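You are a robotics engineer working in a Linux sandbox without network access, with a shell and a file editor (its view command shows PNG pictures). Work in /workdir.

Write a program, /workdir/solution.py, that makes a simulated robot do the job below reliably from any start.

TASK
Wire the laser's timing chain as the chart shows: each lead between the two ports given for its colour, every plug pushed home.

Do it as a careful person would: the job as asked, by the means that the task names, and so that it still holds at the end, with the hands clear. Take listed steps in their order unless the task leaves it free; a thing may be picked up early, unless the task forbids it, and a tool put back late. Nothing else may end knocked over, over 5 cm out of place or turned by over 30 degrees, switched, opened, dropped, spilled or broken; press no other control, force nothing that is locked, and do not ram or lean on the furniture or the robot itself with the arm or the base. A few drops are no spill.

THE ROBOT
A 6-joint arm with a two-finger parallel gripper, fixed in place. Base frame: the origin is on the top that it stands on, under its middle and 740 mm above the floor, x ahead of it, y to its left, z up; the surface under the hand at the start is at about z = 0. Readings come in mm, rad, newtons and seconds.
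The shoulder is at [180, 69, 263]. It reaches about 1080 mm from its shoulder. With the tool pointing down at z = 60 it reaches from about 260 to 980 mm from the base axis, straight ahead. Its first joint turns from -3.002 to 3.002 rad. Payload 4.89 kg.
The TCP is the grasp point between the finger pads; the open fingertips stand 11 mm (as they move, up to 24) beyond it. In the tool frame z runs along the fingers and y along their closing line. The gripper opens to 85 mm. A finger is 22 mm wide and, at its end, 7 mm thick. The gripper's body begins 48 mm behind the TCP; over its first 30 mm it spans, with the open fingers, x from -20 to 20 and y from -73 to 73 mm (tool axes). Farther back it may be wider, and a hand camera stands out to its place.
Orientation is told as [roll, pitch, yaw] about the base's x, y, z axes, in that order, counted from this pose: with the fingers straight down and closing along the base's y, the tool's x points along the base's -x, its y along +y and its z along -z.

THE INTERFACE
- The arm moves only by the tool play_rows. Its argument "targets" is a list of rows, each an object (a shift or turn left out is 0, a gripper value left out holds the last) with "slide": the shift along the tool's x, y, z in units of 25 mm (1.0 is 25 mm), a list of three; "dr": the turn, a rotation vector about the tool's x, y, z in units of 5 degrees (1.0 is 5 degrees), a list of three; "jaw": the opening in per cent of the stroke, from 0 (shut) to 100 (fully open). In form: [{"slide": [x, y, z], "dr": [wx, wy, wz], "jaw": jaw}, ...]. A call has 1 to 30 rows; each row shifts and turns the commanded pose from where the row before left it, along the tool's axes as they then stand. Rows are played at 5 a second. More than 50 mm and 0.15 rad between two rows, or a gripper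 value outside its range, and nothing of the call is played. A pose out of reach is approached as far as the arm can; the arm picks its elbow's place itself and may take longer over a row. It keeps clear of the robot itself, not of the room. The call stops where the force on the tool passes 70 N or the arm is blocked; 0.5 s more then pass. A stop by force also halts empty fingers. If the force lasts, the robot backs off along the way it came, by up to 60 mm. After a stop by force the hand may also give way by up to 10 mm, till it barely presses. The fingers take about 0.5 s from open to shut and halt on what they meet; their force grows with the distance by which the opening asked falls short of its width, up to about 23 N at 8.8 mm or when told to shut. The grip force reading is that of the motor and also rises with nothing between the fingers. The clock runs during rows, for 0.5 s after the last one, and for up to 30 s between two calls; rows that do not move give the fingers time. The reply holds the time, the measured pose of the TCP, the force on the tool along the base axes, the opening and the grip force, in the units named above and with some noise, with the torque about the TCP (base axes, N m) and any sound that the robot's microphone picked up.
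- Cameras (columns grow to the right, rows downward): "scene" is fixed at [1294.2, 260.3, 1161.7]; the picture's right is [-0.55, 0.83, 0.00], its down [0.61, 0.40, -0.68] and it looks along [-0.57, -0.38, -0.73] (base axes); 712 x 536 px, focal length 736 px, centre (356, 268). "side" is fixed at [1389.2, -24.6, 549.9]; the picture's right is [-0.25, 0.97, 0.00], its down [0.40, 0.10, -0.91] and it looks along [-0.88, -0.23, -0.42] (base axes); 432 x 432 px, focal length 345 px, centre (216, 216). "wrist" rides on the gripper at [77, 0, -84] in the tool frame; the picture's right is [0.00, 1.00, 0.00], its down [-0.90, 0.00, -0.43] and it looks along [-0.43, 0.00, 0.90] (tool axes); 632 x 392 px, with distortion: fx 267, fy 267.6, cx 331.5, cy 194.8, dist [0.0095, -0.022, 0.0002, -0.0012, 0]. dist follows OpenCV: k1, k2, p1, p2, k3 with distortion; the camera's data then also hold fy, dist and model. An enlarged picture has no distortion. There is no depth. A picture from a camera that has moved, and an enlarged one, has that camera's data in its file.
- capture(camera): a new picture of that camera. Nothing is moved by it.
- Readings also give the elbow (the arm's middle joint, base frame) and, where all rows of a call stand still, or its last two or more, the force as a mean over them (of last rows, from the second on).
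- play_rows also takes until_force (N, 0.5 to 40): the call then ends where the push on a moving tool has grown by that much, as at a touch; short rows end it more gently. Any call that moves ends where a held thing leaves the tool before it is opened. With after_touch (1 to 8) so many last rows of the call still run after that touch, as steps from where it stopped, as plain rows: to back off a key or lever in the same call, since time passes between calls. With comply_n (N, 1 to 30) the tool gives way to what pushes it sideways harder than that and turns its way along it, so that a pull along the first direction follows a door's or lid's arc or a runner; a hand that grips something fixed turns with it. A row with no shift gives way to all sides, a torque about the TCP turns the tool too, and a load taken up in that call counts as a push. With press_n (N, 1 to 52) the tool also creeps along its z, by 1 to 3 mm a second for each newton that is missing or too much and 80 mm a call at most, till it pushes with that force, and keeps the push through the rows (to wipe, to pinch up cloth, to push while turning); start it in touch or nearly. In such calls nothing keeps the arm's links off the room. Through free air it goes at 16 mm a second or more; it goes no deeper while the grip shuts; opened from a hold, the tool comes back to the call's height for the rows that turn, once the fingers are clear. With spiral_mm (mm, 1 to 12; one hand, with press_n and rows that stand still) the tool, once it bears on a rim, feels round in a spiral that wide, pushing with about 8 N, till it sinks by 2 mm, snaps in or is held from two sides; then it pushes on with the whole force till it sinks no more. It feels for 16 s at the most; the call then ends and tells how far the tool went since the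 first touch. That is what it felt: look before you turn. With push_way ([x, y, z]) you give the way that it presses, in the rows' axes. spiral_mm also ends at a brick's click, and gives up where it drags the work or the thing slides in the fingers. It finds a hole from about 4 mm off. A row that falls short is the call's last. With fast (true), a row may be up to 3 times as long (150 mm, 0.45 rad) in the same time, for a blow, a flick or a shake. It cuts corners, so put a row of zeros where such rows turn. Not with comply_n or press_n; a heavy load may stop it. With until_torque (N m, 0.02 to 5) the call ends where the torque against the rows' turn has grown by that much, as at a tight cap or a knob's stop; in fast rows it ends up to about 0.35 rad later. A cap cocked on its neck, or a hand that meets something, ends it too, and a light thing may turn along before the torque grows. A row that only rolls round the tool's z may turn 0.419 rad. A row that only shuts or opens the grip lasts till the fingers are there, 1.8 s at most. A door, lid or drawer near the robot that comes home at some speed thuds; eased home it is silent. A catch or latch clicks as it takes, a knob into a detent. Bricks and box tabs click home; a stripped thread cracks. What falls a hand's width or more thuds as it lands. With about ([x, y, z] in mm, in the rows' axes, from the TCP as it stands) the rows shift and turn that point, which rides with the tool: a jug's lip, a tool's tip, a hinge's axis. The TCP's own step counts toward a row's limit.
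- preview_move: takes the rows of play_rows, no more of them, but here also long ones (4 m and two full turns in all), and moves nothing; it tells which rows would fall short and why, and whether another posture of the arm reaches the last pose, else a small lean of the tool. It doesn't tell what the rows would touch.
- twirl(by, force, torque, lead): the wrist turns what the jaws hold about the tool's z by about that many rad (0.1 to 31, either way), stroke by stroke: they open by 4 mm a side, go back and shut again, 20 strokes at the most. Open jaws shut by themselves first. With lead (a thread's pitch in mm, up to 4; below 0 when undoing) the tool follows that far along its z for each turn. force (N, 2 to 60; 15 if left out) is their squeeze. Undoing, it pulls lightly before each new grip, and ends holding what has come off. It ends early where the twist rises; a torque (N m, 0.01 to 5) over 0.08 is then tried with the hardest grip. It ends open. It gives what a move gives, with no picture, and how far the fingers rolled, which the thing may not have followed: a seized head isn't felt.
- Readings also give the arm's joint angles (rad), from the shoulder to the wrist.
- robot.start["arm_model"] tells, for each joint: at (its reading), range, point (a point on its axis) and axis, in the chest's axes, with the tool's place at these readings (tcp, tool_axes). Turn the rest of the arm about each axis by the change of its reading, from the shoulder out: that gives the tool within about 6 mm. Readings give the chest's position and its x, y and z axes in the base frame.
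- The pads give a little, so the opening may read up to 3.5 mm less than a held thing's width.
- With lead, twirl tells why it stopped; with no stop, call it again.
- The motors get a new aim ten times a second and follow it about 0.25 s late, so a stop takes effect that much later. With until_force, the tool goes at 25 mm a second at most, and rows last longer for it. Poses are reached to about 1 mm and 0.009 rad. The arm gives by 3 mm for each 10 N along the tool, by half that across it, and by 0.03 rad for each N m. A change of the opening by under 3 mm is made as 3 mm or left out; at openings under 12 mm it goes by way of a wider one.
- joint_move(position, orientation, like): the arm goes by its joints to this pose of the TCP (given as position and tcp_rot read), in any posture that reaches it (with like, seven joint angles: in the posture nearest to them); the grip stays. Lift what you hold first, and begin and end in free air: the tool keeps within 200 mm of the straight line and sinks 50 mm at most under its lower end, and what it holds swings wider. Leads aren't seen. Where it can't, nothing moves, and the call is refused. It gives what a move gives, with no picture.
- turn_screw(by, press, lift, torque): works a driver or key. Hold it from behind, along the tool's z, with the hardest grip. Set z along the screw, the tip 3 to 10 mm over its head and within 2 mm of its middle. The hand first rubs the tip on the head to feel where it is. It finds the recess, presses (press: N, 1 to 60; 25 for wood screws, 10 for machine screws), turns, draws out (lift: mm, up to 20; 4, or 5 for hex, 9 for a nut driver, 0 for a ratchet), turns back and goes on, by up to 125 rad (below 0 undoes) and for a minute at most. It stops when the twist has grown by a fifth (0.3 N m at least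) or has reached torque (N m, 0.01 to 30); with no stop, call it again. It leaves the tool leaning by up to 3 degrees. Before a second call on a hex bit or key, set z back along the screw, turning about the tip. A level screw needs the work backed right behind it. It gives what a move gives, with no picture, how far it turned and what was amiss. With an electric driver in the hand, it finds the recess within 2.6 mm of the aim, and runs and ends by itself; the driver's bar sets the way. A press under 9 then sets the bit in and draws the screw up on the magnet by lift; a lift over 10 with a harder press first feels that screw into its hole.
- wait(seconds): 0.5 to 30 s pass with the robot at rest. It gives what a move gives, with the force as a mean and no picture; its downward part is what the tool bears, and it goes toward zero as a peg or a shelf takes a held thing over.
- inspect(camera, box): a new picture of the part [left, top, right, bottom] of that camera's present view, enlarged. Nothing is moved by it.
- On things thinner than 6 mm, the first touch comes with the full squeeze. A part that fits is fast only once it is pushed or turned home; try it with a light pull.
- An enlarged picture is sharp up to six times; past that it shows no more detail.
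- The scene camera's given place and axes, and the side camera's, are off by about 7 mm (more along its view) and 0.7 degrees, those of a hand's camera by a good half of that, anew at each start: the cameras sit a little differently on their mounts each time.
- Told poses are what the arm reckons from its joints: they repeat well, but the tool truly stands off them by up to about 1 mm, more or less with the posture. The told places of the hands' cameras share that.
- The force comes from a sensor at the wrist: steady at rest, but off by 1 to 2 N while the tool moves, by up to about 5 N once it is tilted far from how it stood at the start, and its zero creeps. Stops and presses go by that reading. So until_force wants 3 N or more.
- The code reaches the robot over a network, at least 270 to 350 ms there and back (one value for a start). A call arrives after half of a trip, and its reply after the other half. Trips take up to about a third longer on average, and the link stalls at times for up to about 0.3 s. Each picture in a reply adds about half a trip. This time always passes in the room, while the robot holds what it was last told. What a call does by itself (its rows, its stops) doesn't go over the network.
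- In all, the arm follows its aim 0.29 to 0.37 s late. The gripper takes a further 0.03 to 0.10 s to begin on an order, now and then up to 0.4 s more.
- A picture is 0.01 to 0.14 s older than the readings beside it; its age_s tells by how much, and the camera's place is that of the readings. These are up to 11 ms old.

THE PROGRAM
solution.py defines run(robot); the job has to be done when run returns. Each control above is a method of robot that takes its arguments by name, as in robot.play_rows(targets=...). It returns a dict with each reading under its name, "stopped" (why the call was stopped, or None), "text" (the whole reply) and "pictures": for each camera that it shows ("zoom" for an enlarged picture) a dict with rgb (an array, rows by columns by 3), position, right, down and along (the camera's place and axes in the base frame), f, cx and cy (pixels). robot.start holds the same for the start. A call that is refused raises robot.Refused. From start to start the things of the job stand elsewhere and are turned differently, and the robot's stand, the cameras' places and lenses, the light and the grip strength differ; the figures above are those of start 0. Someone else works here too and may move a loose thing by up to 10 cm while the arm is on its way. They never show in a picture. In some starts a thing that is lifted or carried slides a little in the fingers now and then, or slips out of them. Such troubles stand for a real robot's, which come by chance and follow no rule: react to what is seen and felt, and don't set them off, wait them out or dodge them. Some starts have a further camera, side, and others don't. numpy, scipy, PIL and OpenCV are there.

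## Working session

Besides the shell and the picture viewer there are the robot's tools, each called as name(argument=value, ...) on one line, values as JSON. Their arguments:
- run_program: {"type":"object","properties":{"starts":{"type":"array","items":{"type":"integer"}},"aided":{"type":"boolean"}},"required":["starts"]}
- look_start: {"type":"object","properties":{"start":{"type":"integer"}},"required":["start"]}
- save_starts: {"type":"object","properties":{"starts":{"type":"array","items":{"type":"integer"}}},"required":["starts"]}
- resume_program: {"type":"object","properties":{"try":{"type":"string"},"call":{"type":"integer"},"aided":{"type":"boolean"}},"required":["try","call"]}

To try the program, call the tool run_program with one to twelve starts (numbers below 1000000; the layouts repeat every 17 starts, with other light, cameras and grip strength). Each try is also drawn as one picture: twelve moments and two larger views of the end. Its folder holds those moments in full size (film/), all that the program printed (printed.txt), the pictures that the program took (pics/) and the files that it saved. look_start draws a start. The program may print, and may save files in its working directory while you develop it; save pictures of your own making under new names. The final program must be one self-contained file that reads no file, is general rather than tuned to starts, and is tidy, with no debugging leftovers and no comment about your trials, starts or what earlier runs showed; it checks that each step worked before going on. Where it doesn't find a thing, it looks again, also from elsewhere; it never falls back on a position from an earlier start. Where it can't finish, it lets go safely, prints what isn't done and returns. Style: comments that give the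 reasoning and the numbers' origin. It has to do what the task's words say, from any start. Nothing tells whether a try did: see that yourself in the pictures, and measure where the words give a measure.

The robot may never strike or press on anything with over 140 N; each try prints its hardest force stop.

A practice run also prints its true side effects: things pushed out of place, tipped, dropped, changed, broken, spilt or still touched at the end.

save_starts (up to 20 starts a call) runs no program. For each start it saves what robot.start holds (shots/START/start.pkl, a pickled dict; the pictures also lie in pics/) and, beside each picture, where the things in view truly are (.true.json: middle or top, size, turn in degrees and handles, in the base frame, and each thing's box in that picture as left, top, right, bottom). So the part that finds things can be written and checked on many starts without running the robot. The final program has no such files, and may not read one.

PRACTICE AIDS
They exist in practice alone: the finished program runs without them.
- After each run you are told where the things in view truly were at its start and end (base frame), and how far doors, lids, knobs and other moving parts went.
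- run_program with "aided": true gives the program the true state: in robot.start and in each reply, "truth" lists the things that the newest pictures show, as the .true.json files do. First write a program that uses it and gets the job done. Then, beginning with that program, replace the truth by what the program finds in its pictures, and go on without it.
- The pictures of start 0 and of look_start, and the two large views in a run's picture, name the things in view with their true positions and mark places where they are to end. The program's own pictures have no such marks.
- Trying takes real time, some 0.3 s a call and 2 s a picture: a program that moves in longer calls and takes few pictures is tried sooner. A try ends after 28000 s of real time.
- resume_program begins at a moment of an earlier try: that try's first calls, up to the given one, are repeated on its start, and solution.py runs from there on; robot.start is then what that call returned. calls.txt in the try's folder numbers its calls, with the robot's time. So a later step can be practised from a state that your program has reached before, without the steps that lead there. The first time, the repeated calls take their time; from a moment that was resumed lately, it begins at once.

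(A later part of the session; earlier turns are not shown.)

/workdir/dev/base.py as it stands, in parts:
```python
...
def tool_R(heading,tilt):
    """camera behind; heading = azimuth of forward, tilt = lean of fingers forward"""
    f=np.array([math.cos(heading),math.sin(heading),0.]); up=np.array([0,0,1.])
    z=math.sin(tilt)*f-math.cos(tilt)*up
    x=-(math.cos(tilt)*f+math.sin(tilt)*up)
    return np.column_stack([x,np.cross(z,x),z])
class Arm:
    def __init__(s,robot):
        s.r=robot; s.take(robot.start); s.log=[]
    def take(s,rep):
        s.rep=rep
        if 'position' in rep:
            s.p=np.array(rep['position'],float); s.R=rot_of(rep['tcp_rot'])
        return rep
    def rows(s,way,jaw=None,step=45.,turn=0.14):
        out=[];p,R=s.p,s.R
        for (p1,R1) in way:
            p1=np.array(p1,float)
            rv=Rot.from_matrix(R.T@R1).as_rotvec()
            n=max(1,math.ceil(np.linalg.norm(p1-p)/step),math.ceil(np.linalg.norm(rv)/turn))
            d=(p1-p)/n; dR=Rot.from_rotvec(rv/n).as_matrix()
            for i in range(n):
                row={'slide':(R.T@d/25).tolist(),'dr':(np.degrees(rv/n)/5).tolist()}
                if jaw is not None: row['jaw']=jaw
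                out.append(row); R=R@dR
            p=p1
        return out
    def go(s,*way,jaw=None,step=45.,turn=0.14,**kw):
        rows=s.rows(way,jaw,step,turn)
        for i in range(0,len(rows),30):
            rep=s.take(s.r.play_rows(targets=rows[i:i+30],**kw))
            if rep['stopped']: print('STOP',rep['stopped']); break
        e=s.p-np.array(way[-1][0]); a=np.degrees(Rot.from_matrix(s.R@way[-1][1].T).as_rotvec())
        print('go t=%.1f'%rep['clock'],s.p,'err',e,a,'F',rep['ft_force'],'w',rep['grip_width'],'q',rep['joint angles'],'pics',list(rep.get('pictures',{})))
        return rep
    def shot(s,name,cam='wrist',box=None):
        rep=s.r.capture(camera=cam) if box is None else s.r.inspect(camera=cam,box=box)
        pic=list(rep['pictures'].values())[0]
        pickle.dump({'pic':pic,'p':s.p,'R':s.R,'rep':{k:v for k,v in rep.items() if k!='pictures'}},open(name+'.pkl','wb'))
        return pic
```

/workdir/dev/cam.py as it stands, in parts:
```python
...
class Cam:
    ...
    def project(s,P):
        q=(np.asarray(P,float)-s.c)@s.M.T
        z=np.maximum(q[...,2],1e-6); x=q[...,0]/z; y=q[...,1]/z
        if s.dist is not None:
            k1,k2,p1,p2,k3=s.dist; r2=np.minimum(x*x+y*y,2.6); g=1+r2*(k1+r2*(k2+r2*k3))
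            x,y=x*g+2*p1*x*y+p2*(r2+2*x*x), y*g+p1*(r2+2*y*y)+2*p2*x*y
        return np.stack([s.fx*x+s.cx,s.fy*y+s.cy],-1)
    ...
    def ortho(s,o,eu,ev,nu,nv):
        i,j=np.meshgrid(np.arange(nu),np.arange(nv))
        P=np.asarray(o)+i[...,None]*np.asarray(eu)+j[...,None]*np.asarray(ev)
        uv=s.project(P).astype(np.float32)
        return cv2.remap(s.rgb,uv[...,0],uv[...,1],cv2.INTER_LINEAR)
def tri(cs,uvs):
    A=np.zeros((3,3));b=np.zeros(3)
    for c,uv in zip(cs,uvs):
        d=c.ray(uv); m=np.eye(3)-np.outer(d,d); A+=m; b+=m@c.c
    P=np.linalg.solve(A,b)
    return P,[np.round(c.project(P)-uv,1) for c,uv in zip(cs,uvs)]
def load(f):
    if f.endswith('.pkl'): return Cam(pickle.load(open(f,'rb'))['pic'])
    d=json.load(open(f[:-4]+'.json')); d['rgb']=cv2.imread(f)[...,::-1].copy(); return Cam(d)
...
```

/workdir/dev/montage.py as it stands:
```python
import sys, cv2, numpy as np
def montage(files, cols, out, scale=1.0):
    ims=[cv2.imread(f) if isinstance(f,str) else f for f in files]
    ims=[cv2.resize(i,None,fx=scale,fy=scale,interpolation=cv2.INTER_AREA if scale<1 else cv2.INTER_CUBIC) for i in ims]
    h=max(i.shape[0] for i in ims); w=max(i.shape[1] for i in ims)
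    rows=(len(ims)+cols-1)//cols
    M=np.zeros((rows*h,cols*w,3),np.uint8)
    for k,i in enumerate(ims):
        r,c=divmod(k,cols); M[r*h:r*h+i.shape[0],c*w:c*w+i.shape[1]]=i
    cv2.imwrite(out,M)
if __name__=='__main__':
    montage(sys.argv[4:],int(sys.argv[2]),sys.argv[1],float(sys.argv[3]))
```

View /workdir/dev/m1.png

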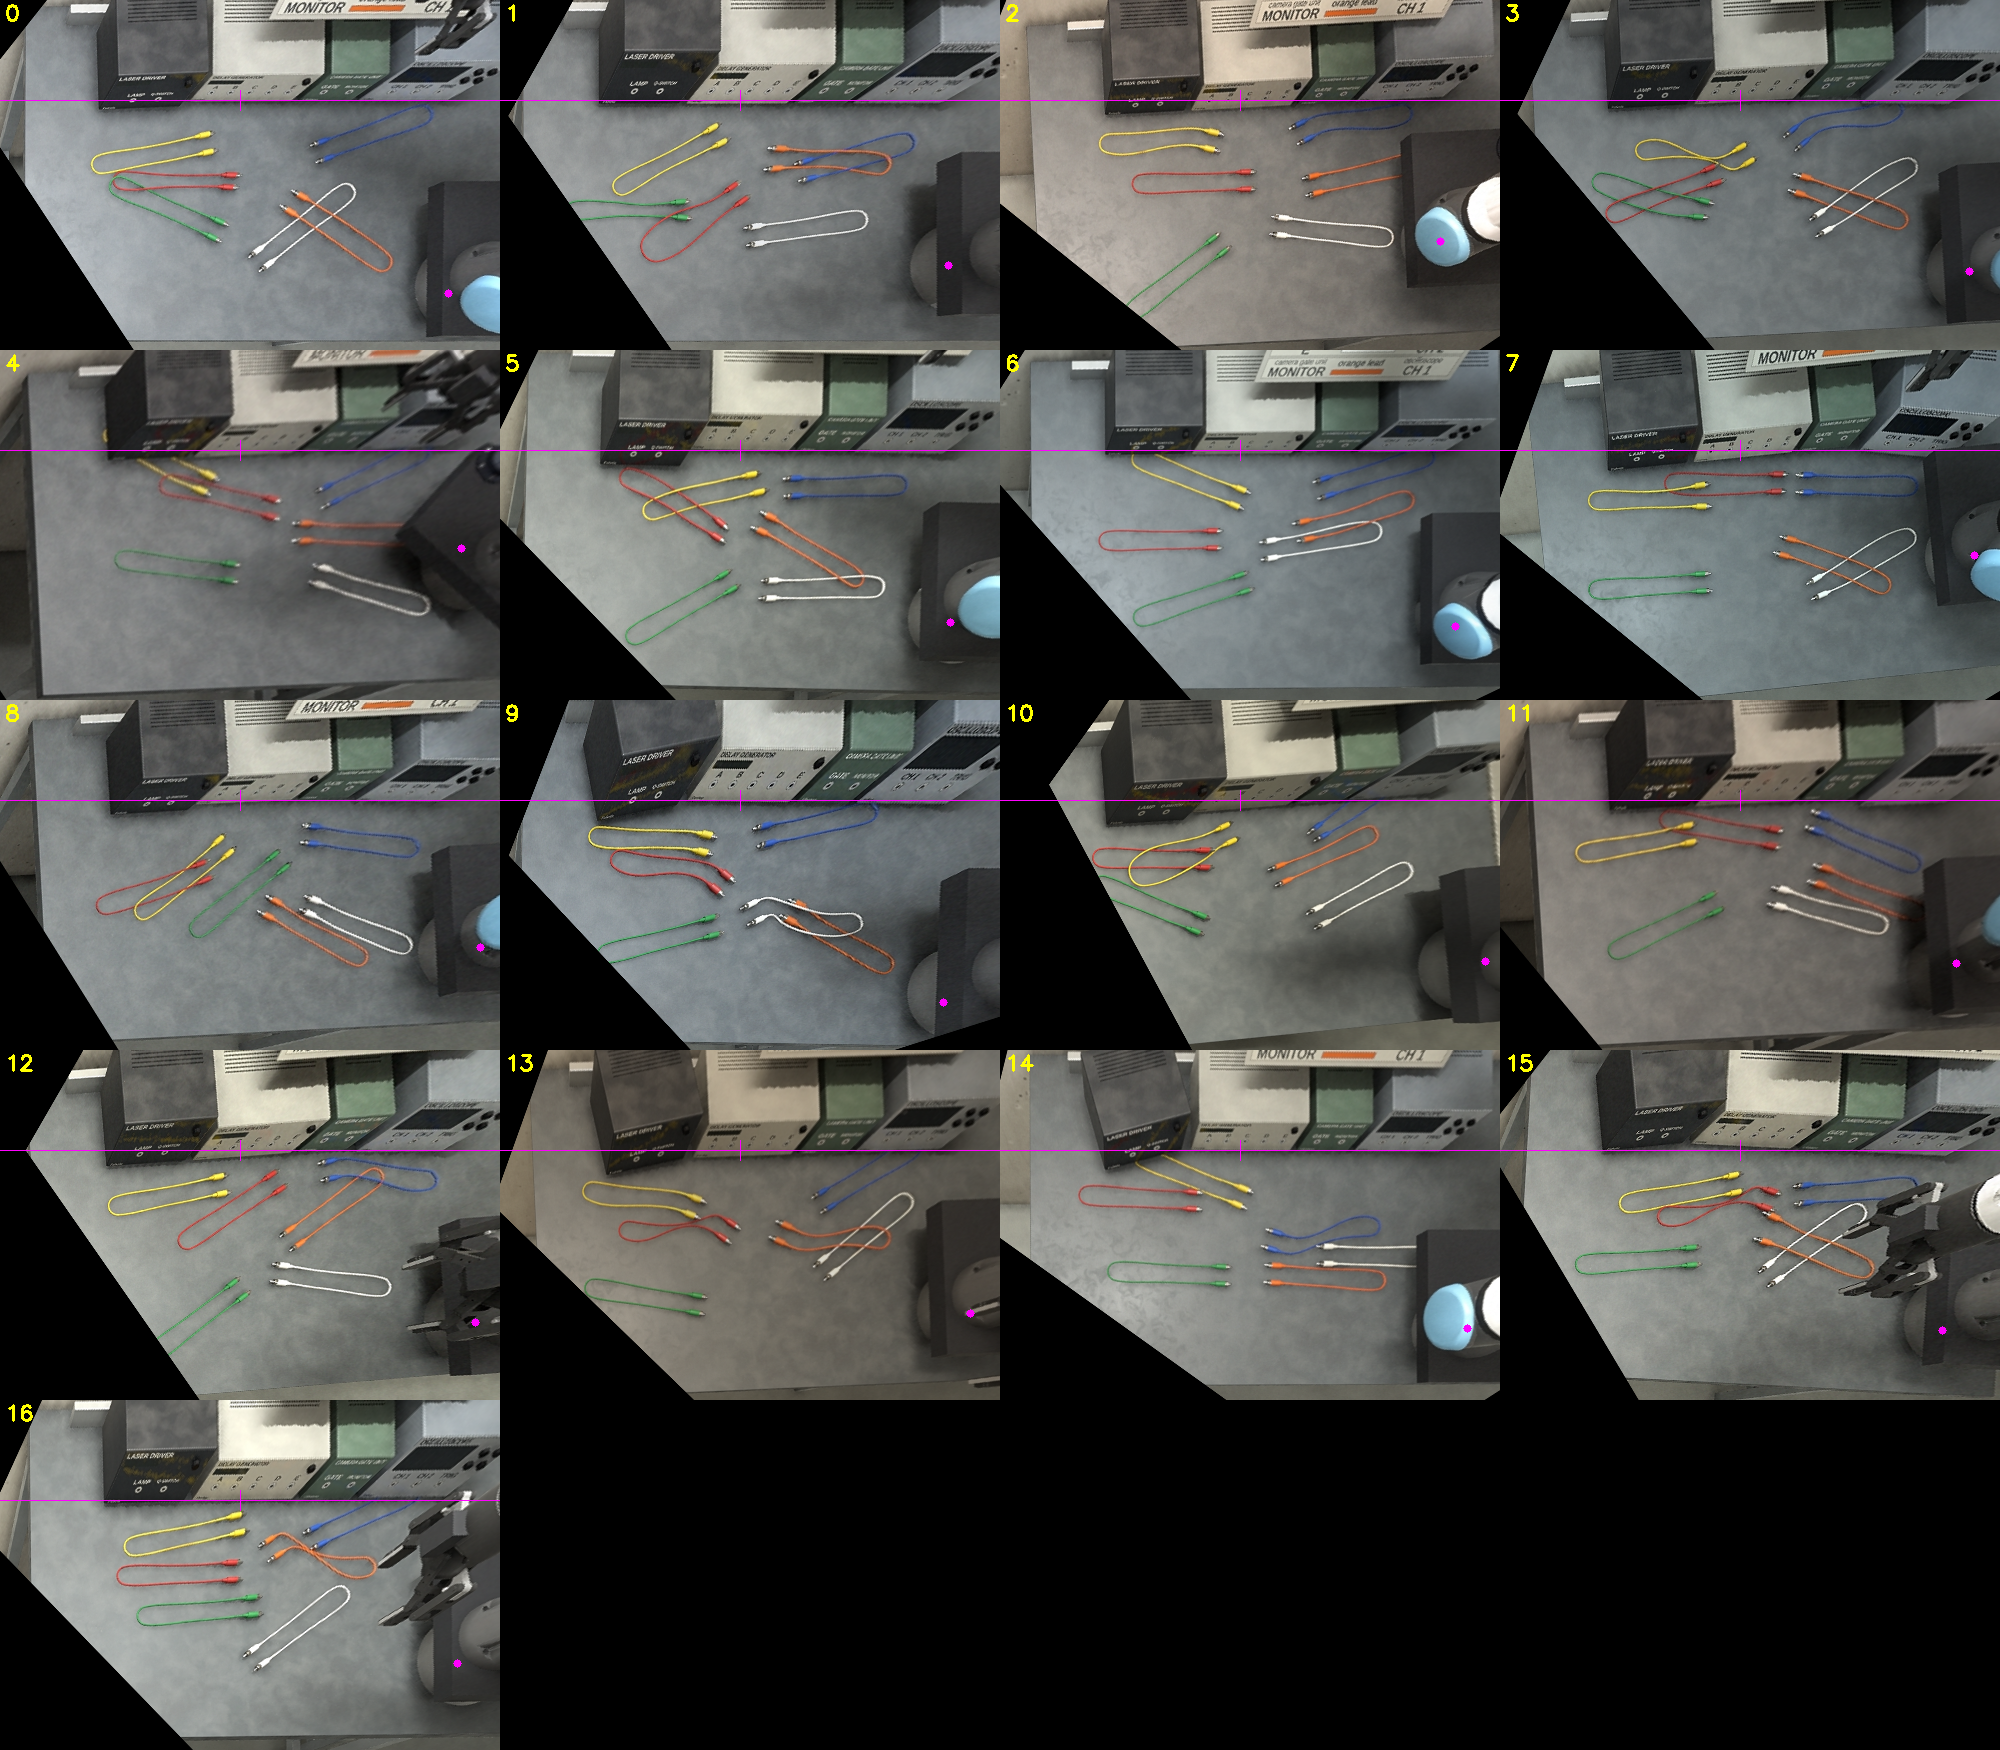

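```bash
cd /workdir; python3 - <<'E'
s=open('dev/base.py').read()
s=s.replace("s.r=robot; s.take(robot.start); s.log=[]","s.r=robot; s.take(robot.start); s.cp,s.cR=s.p,s.R")
s=s.replace("out=[];p,R=s.p,s.R","out=[];p,R=s.cp,s.cR")
s=s.replace("        e=s.p-np.array(way[-1][0])","        s.cp,s.cR=(s.p,s.R) if rep['stopped'] else (np.array(way[-1][0],float),way[-1][1])\n        e=s.p-np.array(way[-1][0])")
open('dev/base.py','w').write(s)
E
cat dev/base.py dev/cam.py > solution.py; cat >> solution.py <<'E'
def run(robot):
    a=Arm(robot)
    c=Cam(robot.start['pictures']['side'])
    P=np.array([620,-150,330.]); d=P-c.c; az=math.atan2(d[1],d[0])
    def box(p,r):
        uv=c.project(p); return [int(uv[0]-r),int(uv[1]-r),int(uv[0]+r),int(uv[1]+r)]
    a.go((P,tool_R(az-math.pi/2 if az>0 else az+math.pi/2,0)) if False else (P,tool_R(-1.4,0)))
    az=az if az<0 else az-2*math.pi
    a.go((P,tool_R(az+math.pi/2,0)),jaw=28)
    a.shot('y28','side',box(P+[0,0,100],75))
    a.go((P,tool_R(az+math.pi,0)),jaw=28)
    a.shot('x28','side',box(P+[0,0,100],75))
    for j in [0,15,45,100]:
        a.take(robot.play_rows(targets=[{'jaw':j}])); print(a.rep['grip_width'])
        a.shot('x%d'%j,'side',box(P+[0,0,100],75)); a.shot('w%d'%j)
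    for p,h,t in [([220,-330,70],-1.57,.6),([100,-430,60],-1.57,.43),([250,-100,26],0,.43),([600,-100,26],2.6,.43)]:
        rows=a.rows([(p,tool_R(h,t))],step=150,turn=.5)
        r=robot.preview_move(targets=rows); print({k:v for k,v in r.items()})
E
```

```text
(no output)
```

run_program(starts=[0])

```text
start 0: the program ran to its end; ended at 20 s after 21 calls; force stops 0; side effects: none; picture: runs/005_start0/film.png
truly, at the start (base frame, mm): green lead middle [746.0, -208.0, 3.0]; green plug middle [610.0, -123.0, 6.0], turned 63.0 degrees; green plug middle [592.0, -162.0, 6.0], turned 65.0 degrees; white lead middle [364.0, -169.0, 3.0]; white plug middle [476.0, -55.0, 7.0], turned -65.0 degrees; white plug middle [502.0, -89.0, 7.0], turned -130.0 degrees; red lead middle [726.0, -263.0, 3.0]; red plug middle [571.0, -246.0, 6.0], turned -93.0 degrees; red plug middle [564.0, -275.0, 6.0], turned -90.0 degrees; orange lead middle [276.0, -120.0, 4.0]; orange plug middle [424.0, -187.0, 7.0], turned 25.0 degrees; orange plug middle [396.0, -225.0, 7.0], turned -118.0 degrees; yellow lead middle [782.0, -323.0, 3.0]; yellow plug middle [622.0, -331.0, 7.0], turned 93.0 degrees; yellow plug middle [630.0, -373.0, 7.0], turned 59.0 degrees; blue lead middle [194.0, -388.0, 3.0]
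truly, at the end (base frame, mm): green lead middle [746.0, -208.0, 3.0]; green plug middle [610.0, -123.0, 6.0], turned 63.0 degrees; green plug middle [592.0, -162.0, 6.0], turned 65.0 degrees; white lead middle [364.0, -169.0, 3.0]; white plug middle [476.0, -55.0, 7.0], turned -65.0 degrees; white plug middle [502.0, -89.0, 7.0], turned -130.0 degrees; red lead middle [726.0, -263.0, 3.0]; red plug middle [571.0, -246.0, 6.0], turned -93.0 degrees; red plug middle [564.0, -275.0, 6.0], turned -90.0 degrees; orange lead middle [276.0, -120.0, 4.0]; orange plug middle [424.0, -187.0, 7.0], turned 25.0 degrees; orange plug middle [396.0, -225.0, 7.0], turned -118.0 degrees; yellow lead middle [782.0, -323.0, 3.0]; yellow plug middle [622.0, -331.0, 7.0], turned 93.0 degrees; yellow plug middle [630.0, -373.0, 7.0], turned 59.0 degrees; blue lead middle [194.0, -388.0, 3.0]
go t=3.2 [ 619.8 -149.5  329.9] err [-0.2  0.5 -0.1] [-0.28 -0.05  0.  ] F [0.5, -0.4, -0.6] w 85.1 q [-0.492, 0.204, 0.0, 1.644, 1.85, 1.574, 0.908] pics []
go t=5.0 [ 619.5 -149.8  329.9] err [-0.5  0.2 -0.1] [-0.17 -0.03 -0.05] F [1.0, 0.0, -1.1] w 24.1 q [-0.494, 0.204, 0.0, 1.644, 1.85, 1.573, 0.916] pics []
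go t=8.8 [ 619.6 -149.6  329.8] err [-0.4  0.4 -0.2] [ 0.13 -0.09  0.02] F [0.4, -0.5, -0.1] w 24.4 q [-0.496, 0.204, 0.0, 1.644, 1.848, 1.567, -0.66] pics []
0.0
12.9
38.1
85.1
{'stopped': None, 'text': "would fall short: row 4 (row 4: the arm would meet the robot's body; short by 76.0 mm and 0.262 rad; no clear posture reaches the last pose from here; it does with the tool turned by [0.0, 0.209, -0.14] rad about the base axes)", 'would fall short': "row 4 (row 4: the arm would meet the robot's body; short by 76.0 mm and 0.262 rad; no clear posture reaches the last pose from here; it does with the tool turned by [0.0, 0.209, -0.14] rad about the base axes)", 'pictures': {}}
{'stopped': None, 'text': "would fall short: row 5 (row 5: the arm would meet the robot's body; short by 9.0 mm and 0.017 rad; no clear posture reaches the last pose from here; it does with the tool turned by [0.0, 0.244, -0.105] rad about the base axes)", 'would fall short': "row 5 (row 5: the arm would meet the robot's body; short by 9.0 mm and 0.017 rad; no clear posture reaches the last pose from here; it does with the tool turned by [0.0, 0.244, -0.105] rad about the base axes)", 'pictures': {}}
{'stopped': None, 'text': "would fall short: row 3, 4 (row 3: the arm would meet the robot's body; short by 32.0 mm and 0.035 rad; no clear posture reaches the last pose from here; it does with the tool turned by [0.0, 0.524, 0.0] rad about the base axes)", 'would fall short': "row 3, 4 (row 3: the arm would meet the robot's body; short by 32.0 mm and 0.035 rad; no clear posture reaches the last pose from here; it does with the tool turned by [0.0, 0.524, 0.0] rad about the base axes)", 'pictures': {}}
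{'stopped': None, 'text': 'every row is in reach', 'every row is in reach': '', 'pictures': {}}
```

```bash
cd /workdir/dev; cat > t4.py <<'E'
from cam import *
from montage import montage
ims=[]
for f,ax in [('y28',0),('x28',1),('x0',1),('x45',1)]:
    d=pickle.load(open(f'../runs/005_start0/{f}.pkl','rb')); c=Cam(d['pic']); R=d['R']; p=d['p']
    s=.4
    im=c.ortho(p-R[:,ax]*120-R[:,2]*260,R[:,ax]*s,R[:,2]*s,600,780)[...,::-1]
    im=(255*(im/255.)**.6).astype(np.uint8)
    for v in range(-120,121,20):
        i=int((v+120)/s); im[::4,min(i,599)]=(255,0,255); cv2.putText(im,str(v),(i-10,12),0,.4,(0,0,255),1)
    for v in range(-260,50,20):
        j=int((v+260)/s); im[j,::4]=(255,0,255); cv2.putText(im,str(v),(0,j),0,.4,(0,0,255),1)
    ims.append(im)
montage(ims,2,'m1.png')
E
python3 t4.py
```

```text
(no output)
```

View /workdir/dev/m1.png

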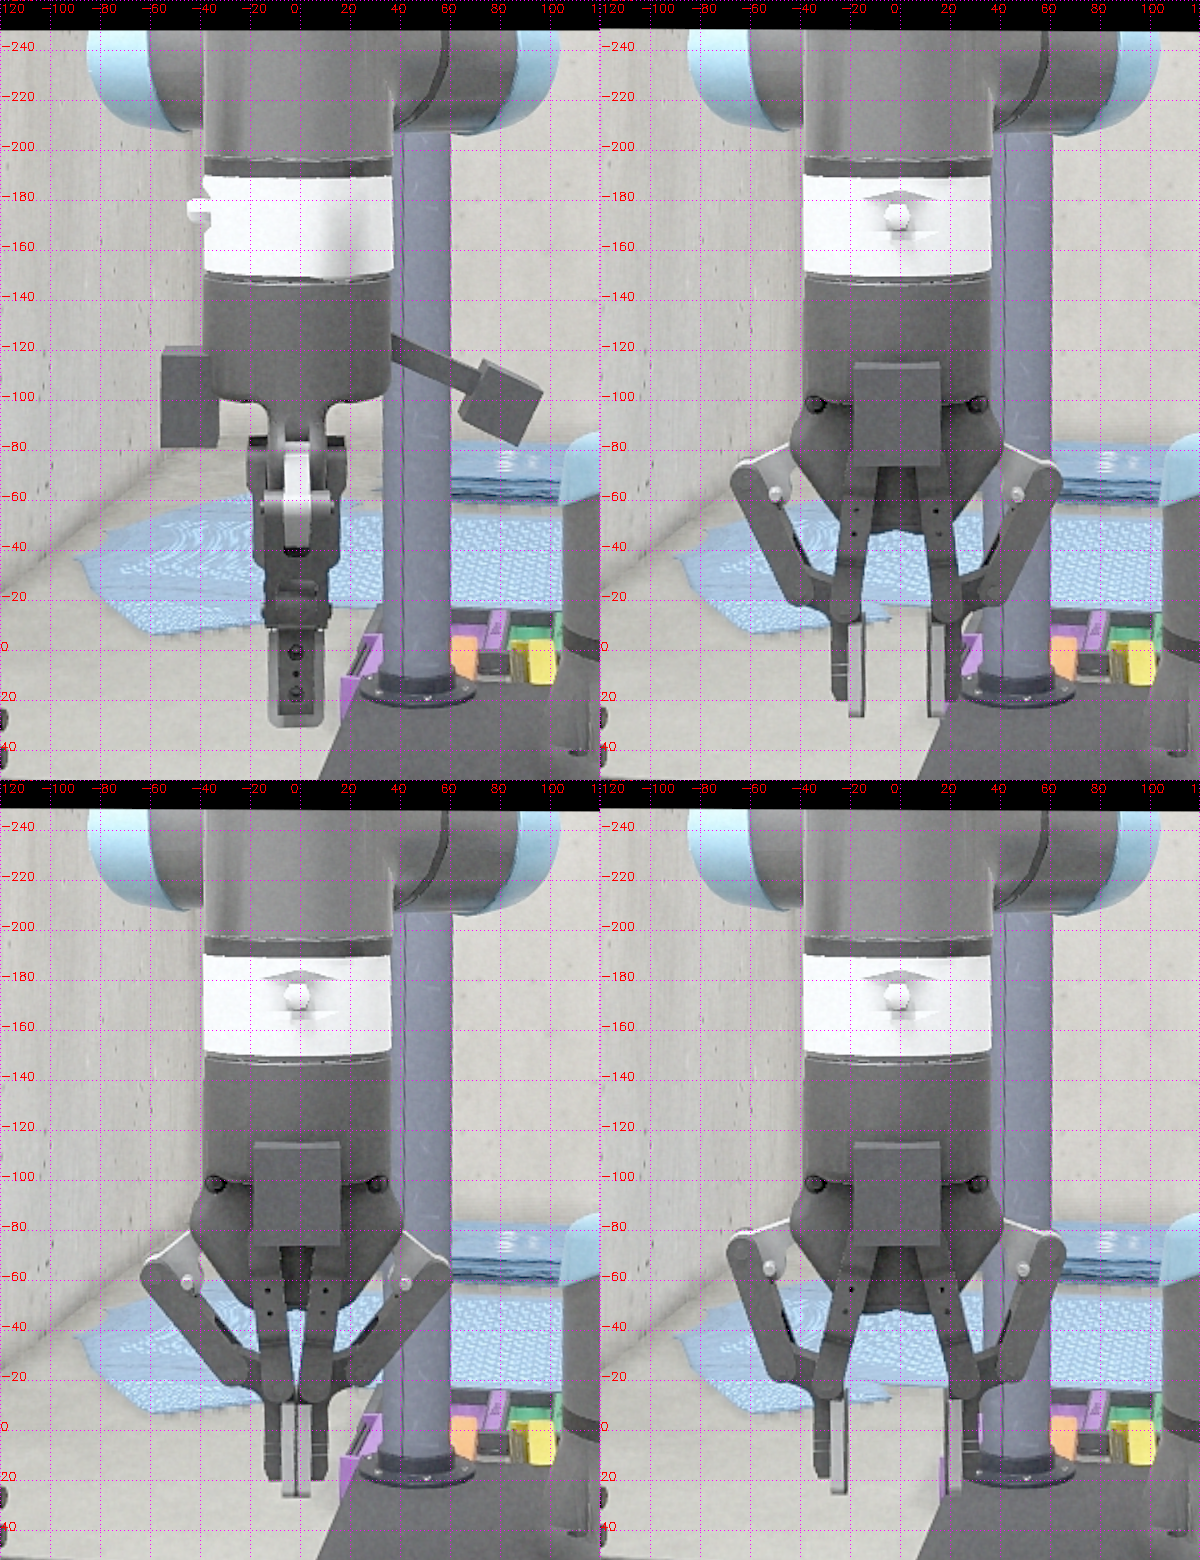

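```bash
cd /workdir/dev; df -h /workdir | tail -1; cat > t5.py <<'E'
from cam import *
from montage import montage
ims=[]
for f,o in [('a4z',[590,-454.5,40]),('a6z',[590,-454.5,40]),('z4',[209.9,-453.5,40.7]),('z4',[309.8,-454,40.6])]:
    r='004' if f[0]=='a' else '003'
    c=load(f'../runs/{r}_start0/{f}.pkl'); o=np.array(o)
    im=c.ortho(o+[12,0,12],[-.05,0,0],[0,0,-.05],480,480)[...,::-1].copy()
    for k in range(0,480,20): im[k,:6]=im[:6,k]=(255,0,255)
    ims.append(im)
# knobs and chart, seen from the side
c=load('../runs/003_start0/s0.pkl')
ims.append(c.rgb[...,::-1])
c=load('../runs/004_start0/a3.pkl'); ims.append(c.ortho([445,-470,110],[0,.1,0],[0,0,-.1],480,480)[...,::-1].copy())
c=load('../runs/004_start0/a0.pkl'); ims.append(c.ortho([445,-470,110],[0,.1,0],[0,0,-.1],480,480)[...,::-1].copy())
montage(ims,4,'m1.png')
# chart corners from the two fixed cameras of several starts
for s,pts in [(0,{'TL':[(133,73),(45,109)],'BL':[(214,221),(109,203)]}),(15,{})]:
    A=load(f'../shots/{s}/pics/000_scene.png');B=load(f'../shots/{s}/pics/000_side.png')
    for k,(a,b) in pts.items(): print(k,tri([A,B],[np.array(a,float),np.array(b,float)]))
W=load('../shots/0/pics/000_wrist.png'); W0=load('../runs/003_start0/w0.pkl'); B=load('../runs/003_start0/s0.pkl')
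print('BL',tri([W0,load('../shots/0/pics/000_side.png')],[np.array([631-269/1.4,391-76/1.4]),np.array([109,203.])]))
print('BR',tri([W0,B],[np.array([631-735/1.4,391-76/1.4]),np.array([104,126.])]))
E
python3 t5.py
```

```text
/dev/vda        252G  1.5G   80G   2% /
TL (array([ 537.64, -733.86,  417.11]), [array([-1.8, -0.6]), array([1.3, 0.5])])
BL (array([ 572.78, -552.66,  166.46]), [array([-0.8, -0.4]), array([0.5, 0.2])])
BL (array([ 592.33, -540.94,  169.56]), [array([-0.5,  5.1]), array([0.5, 2.2])])
BR (array([ 152.31, -536.76,  160.26]), [array([ 2.7, -3.4]), array([ 0.4, -3.1])])
```

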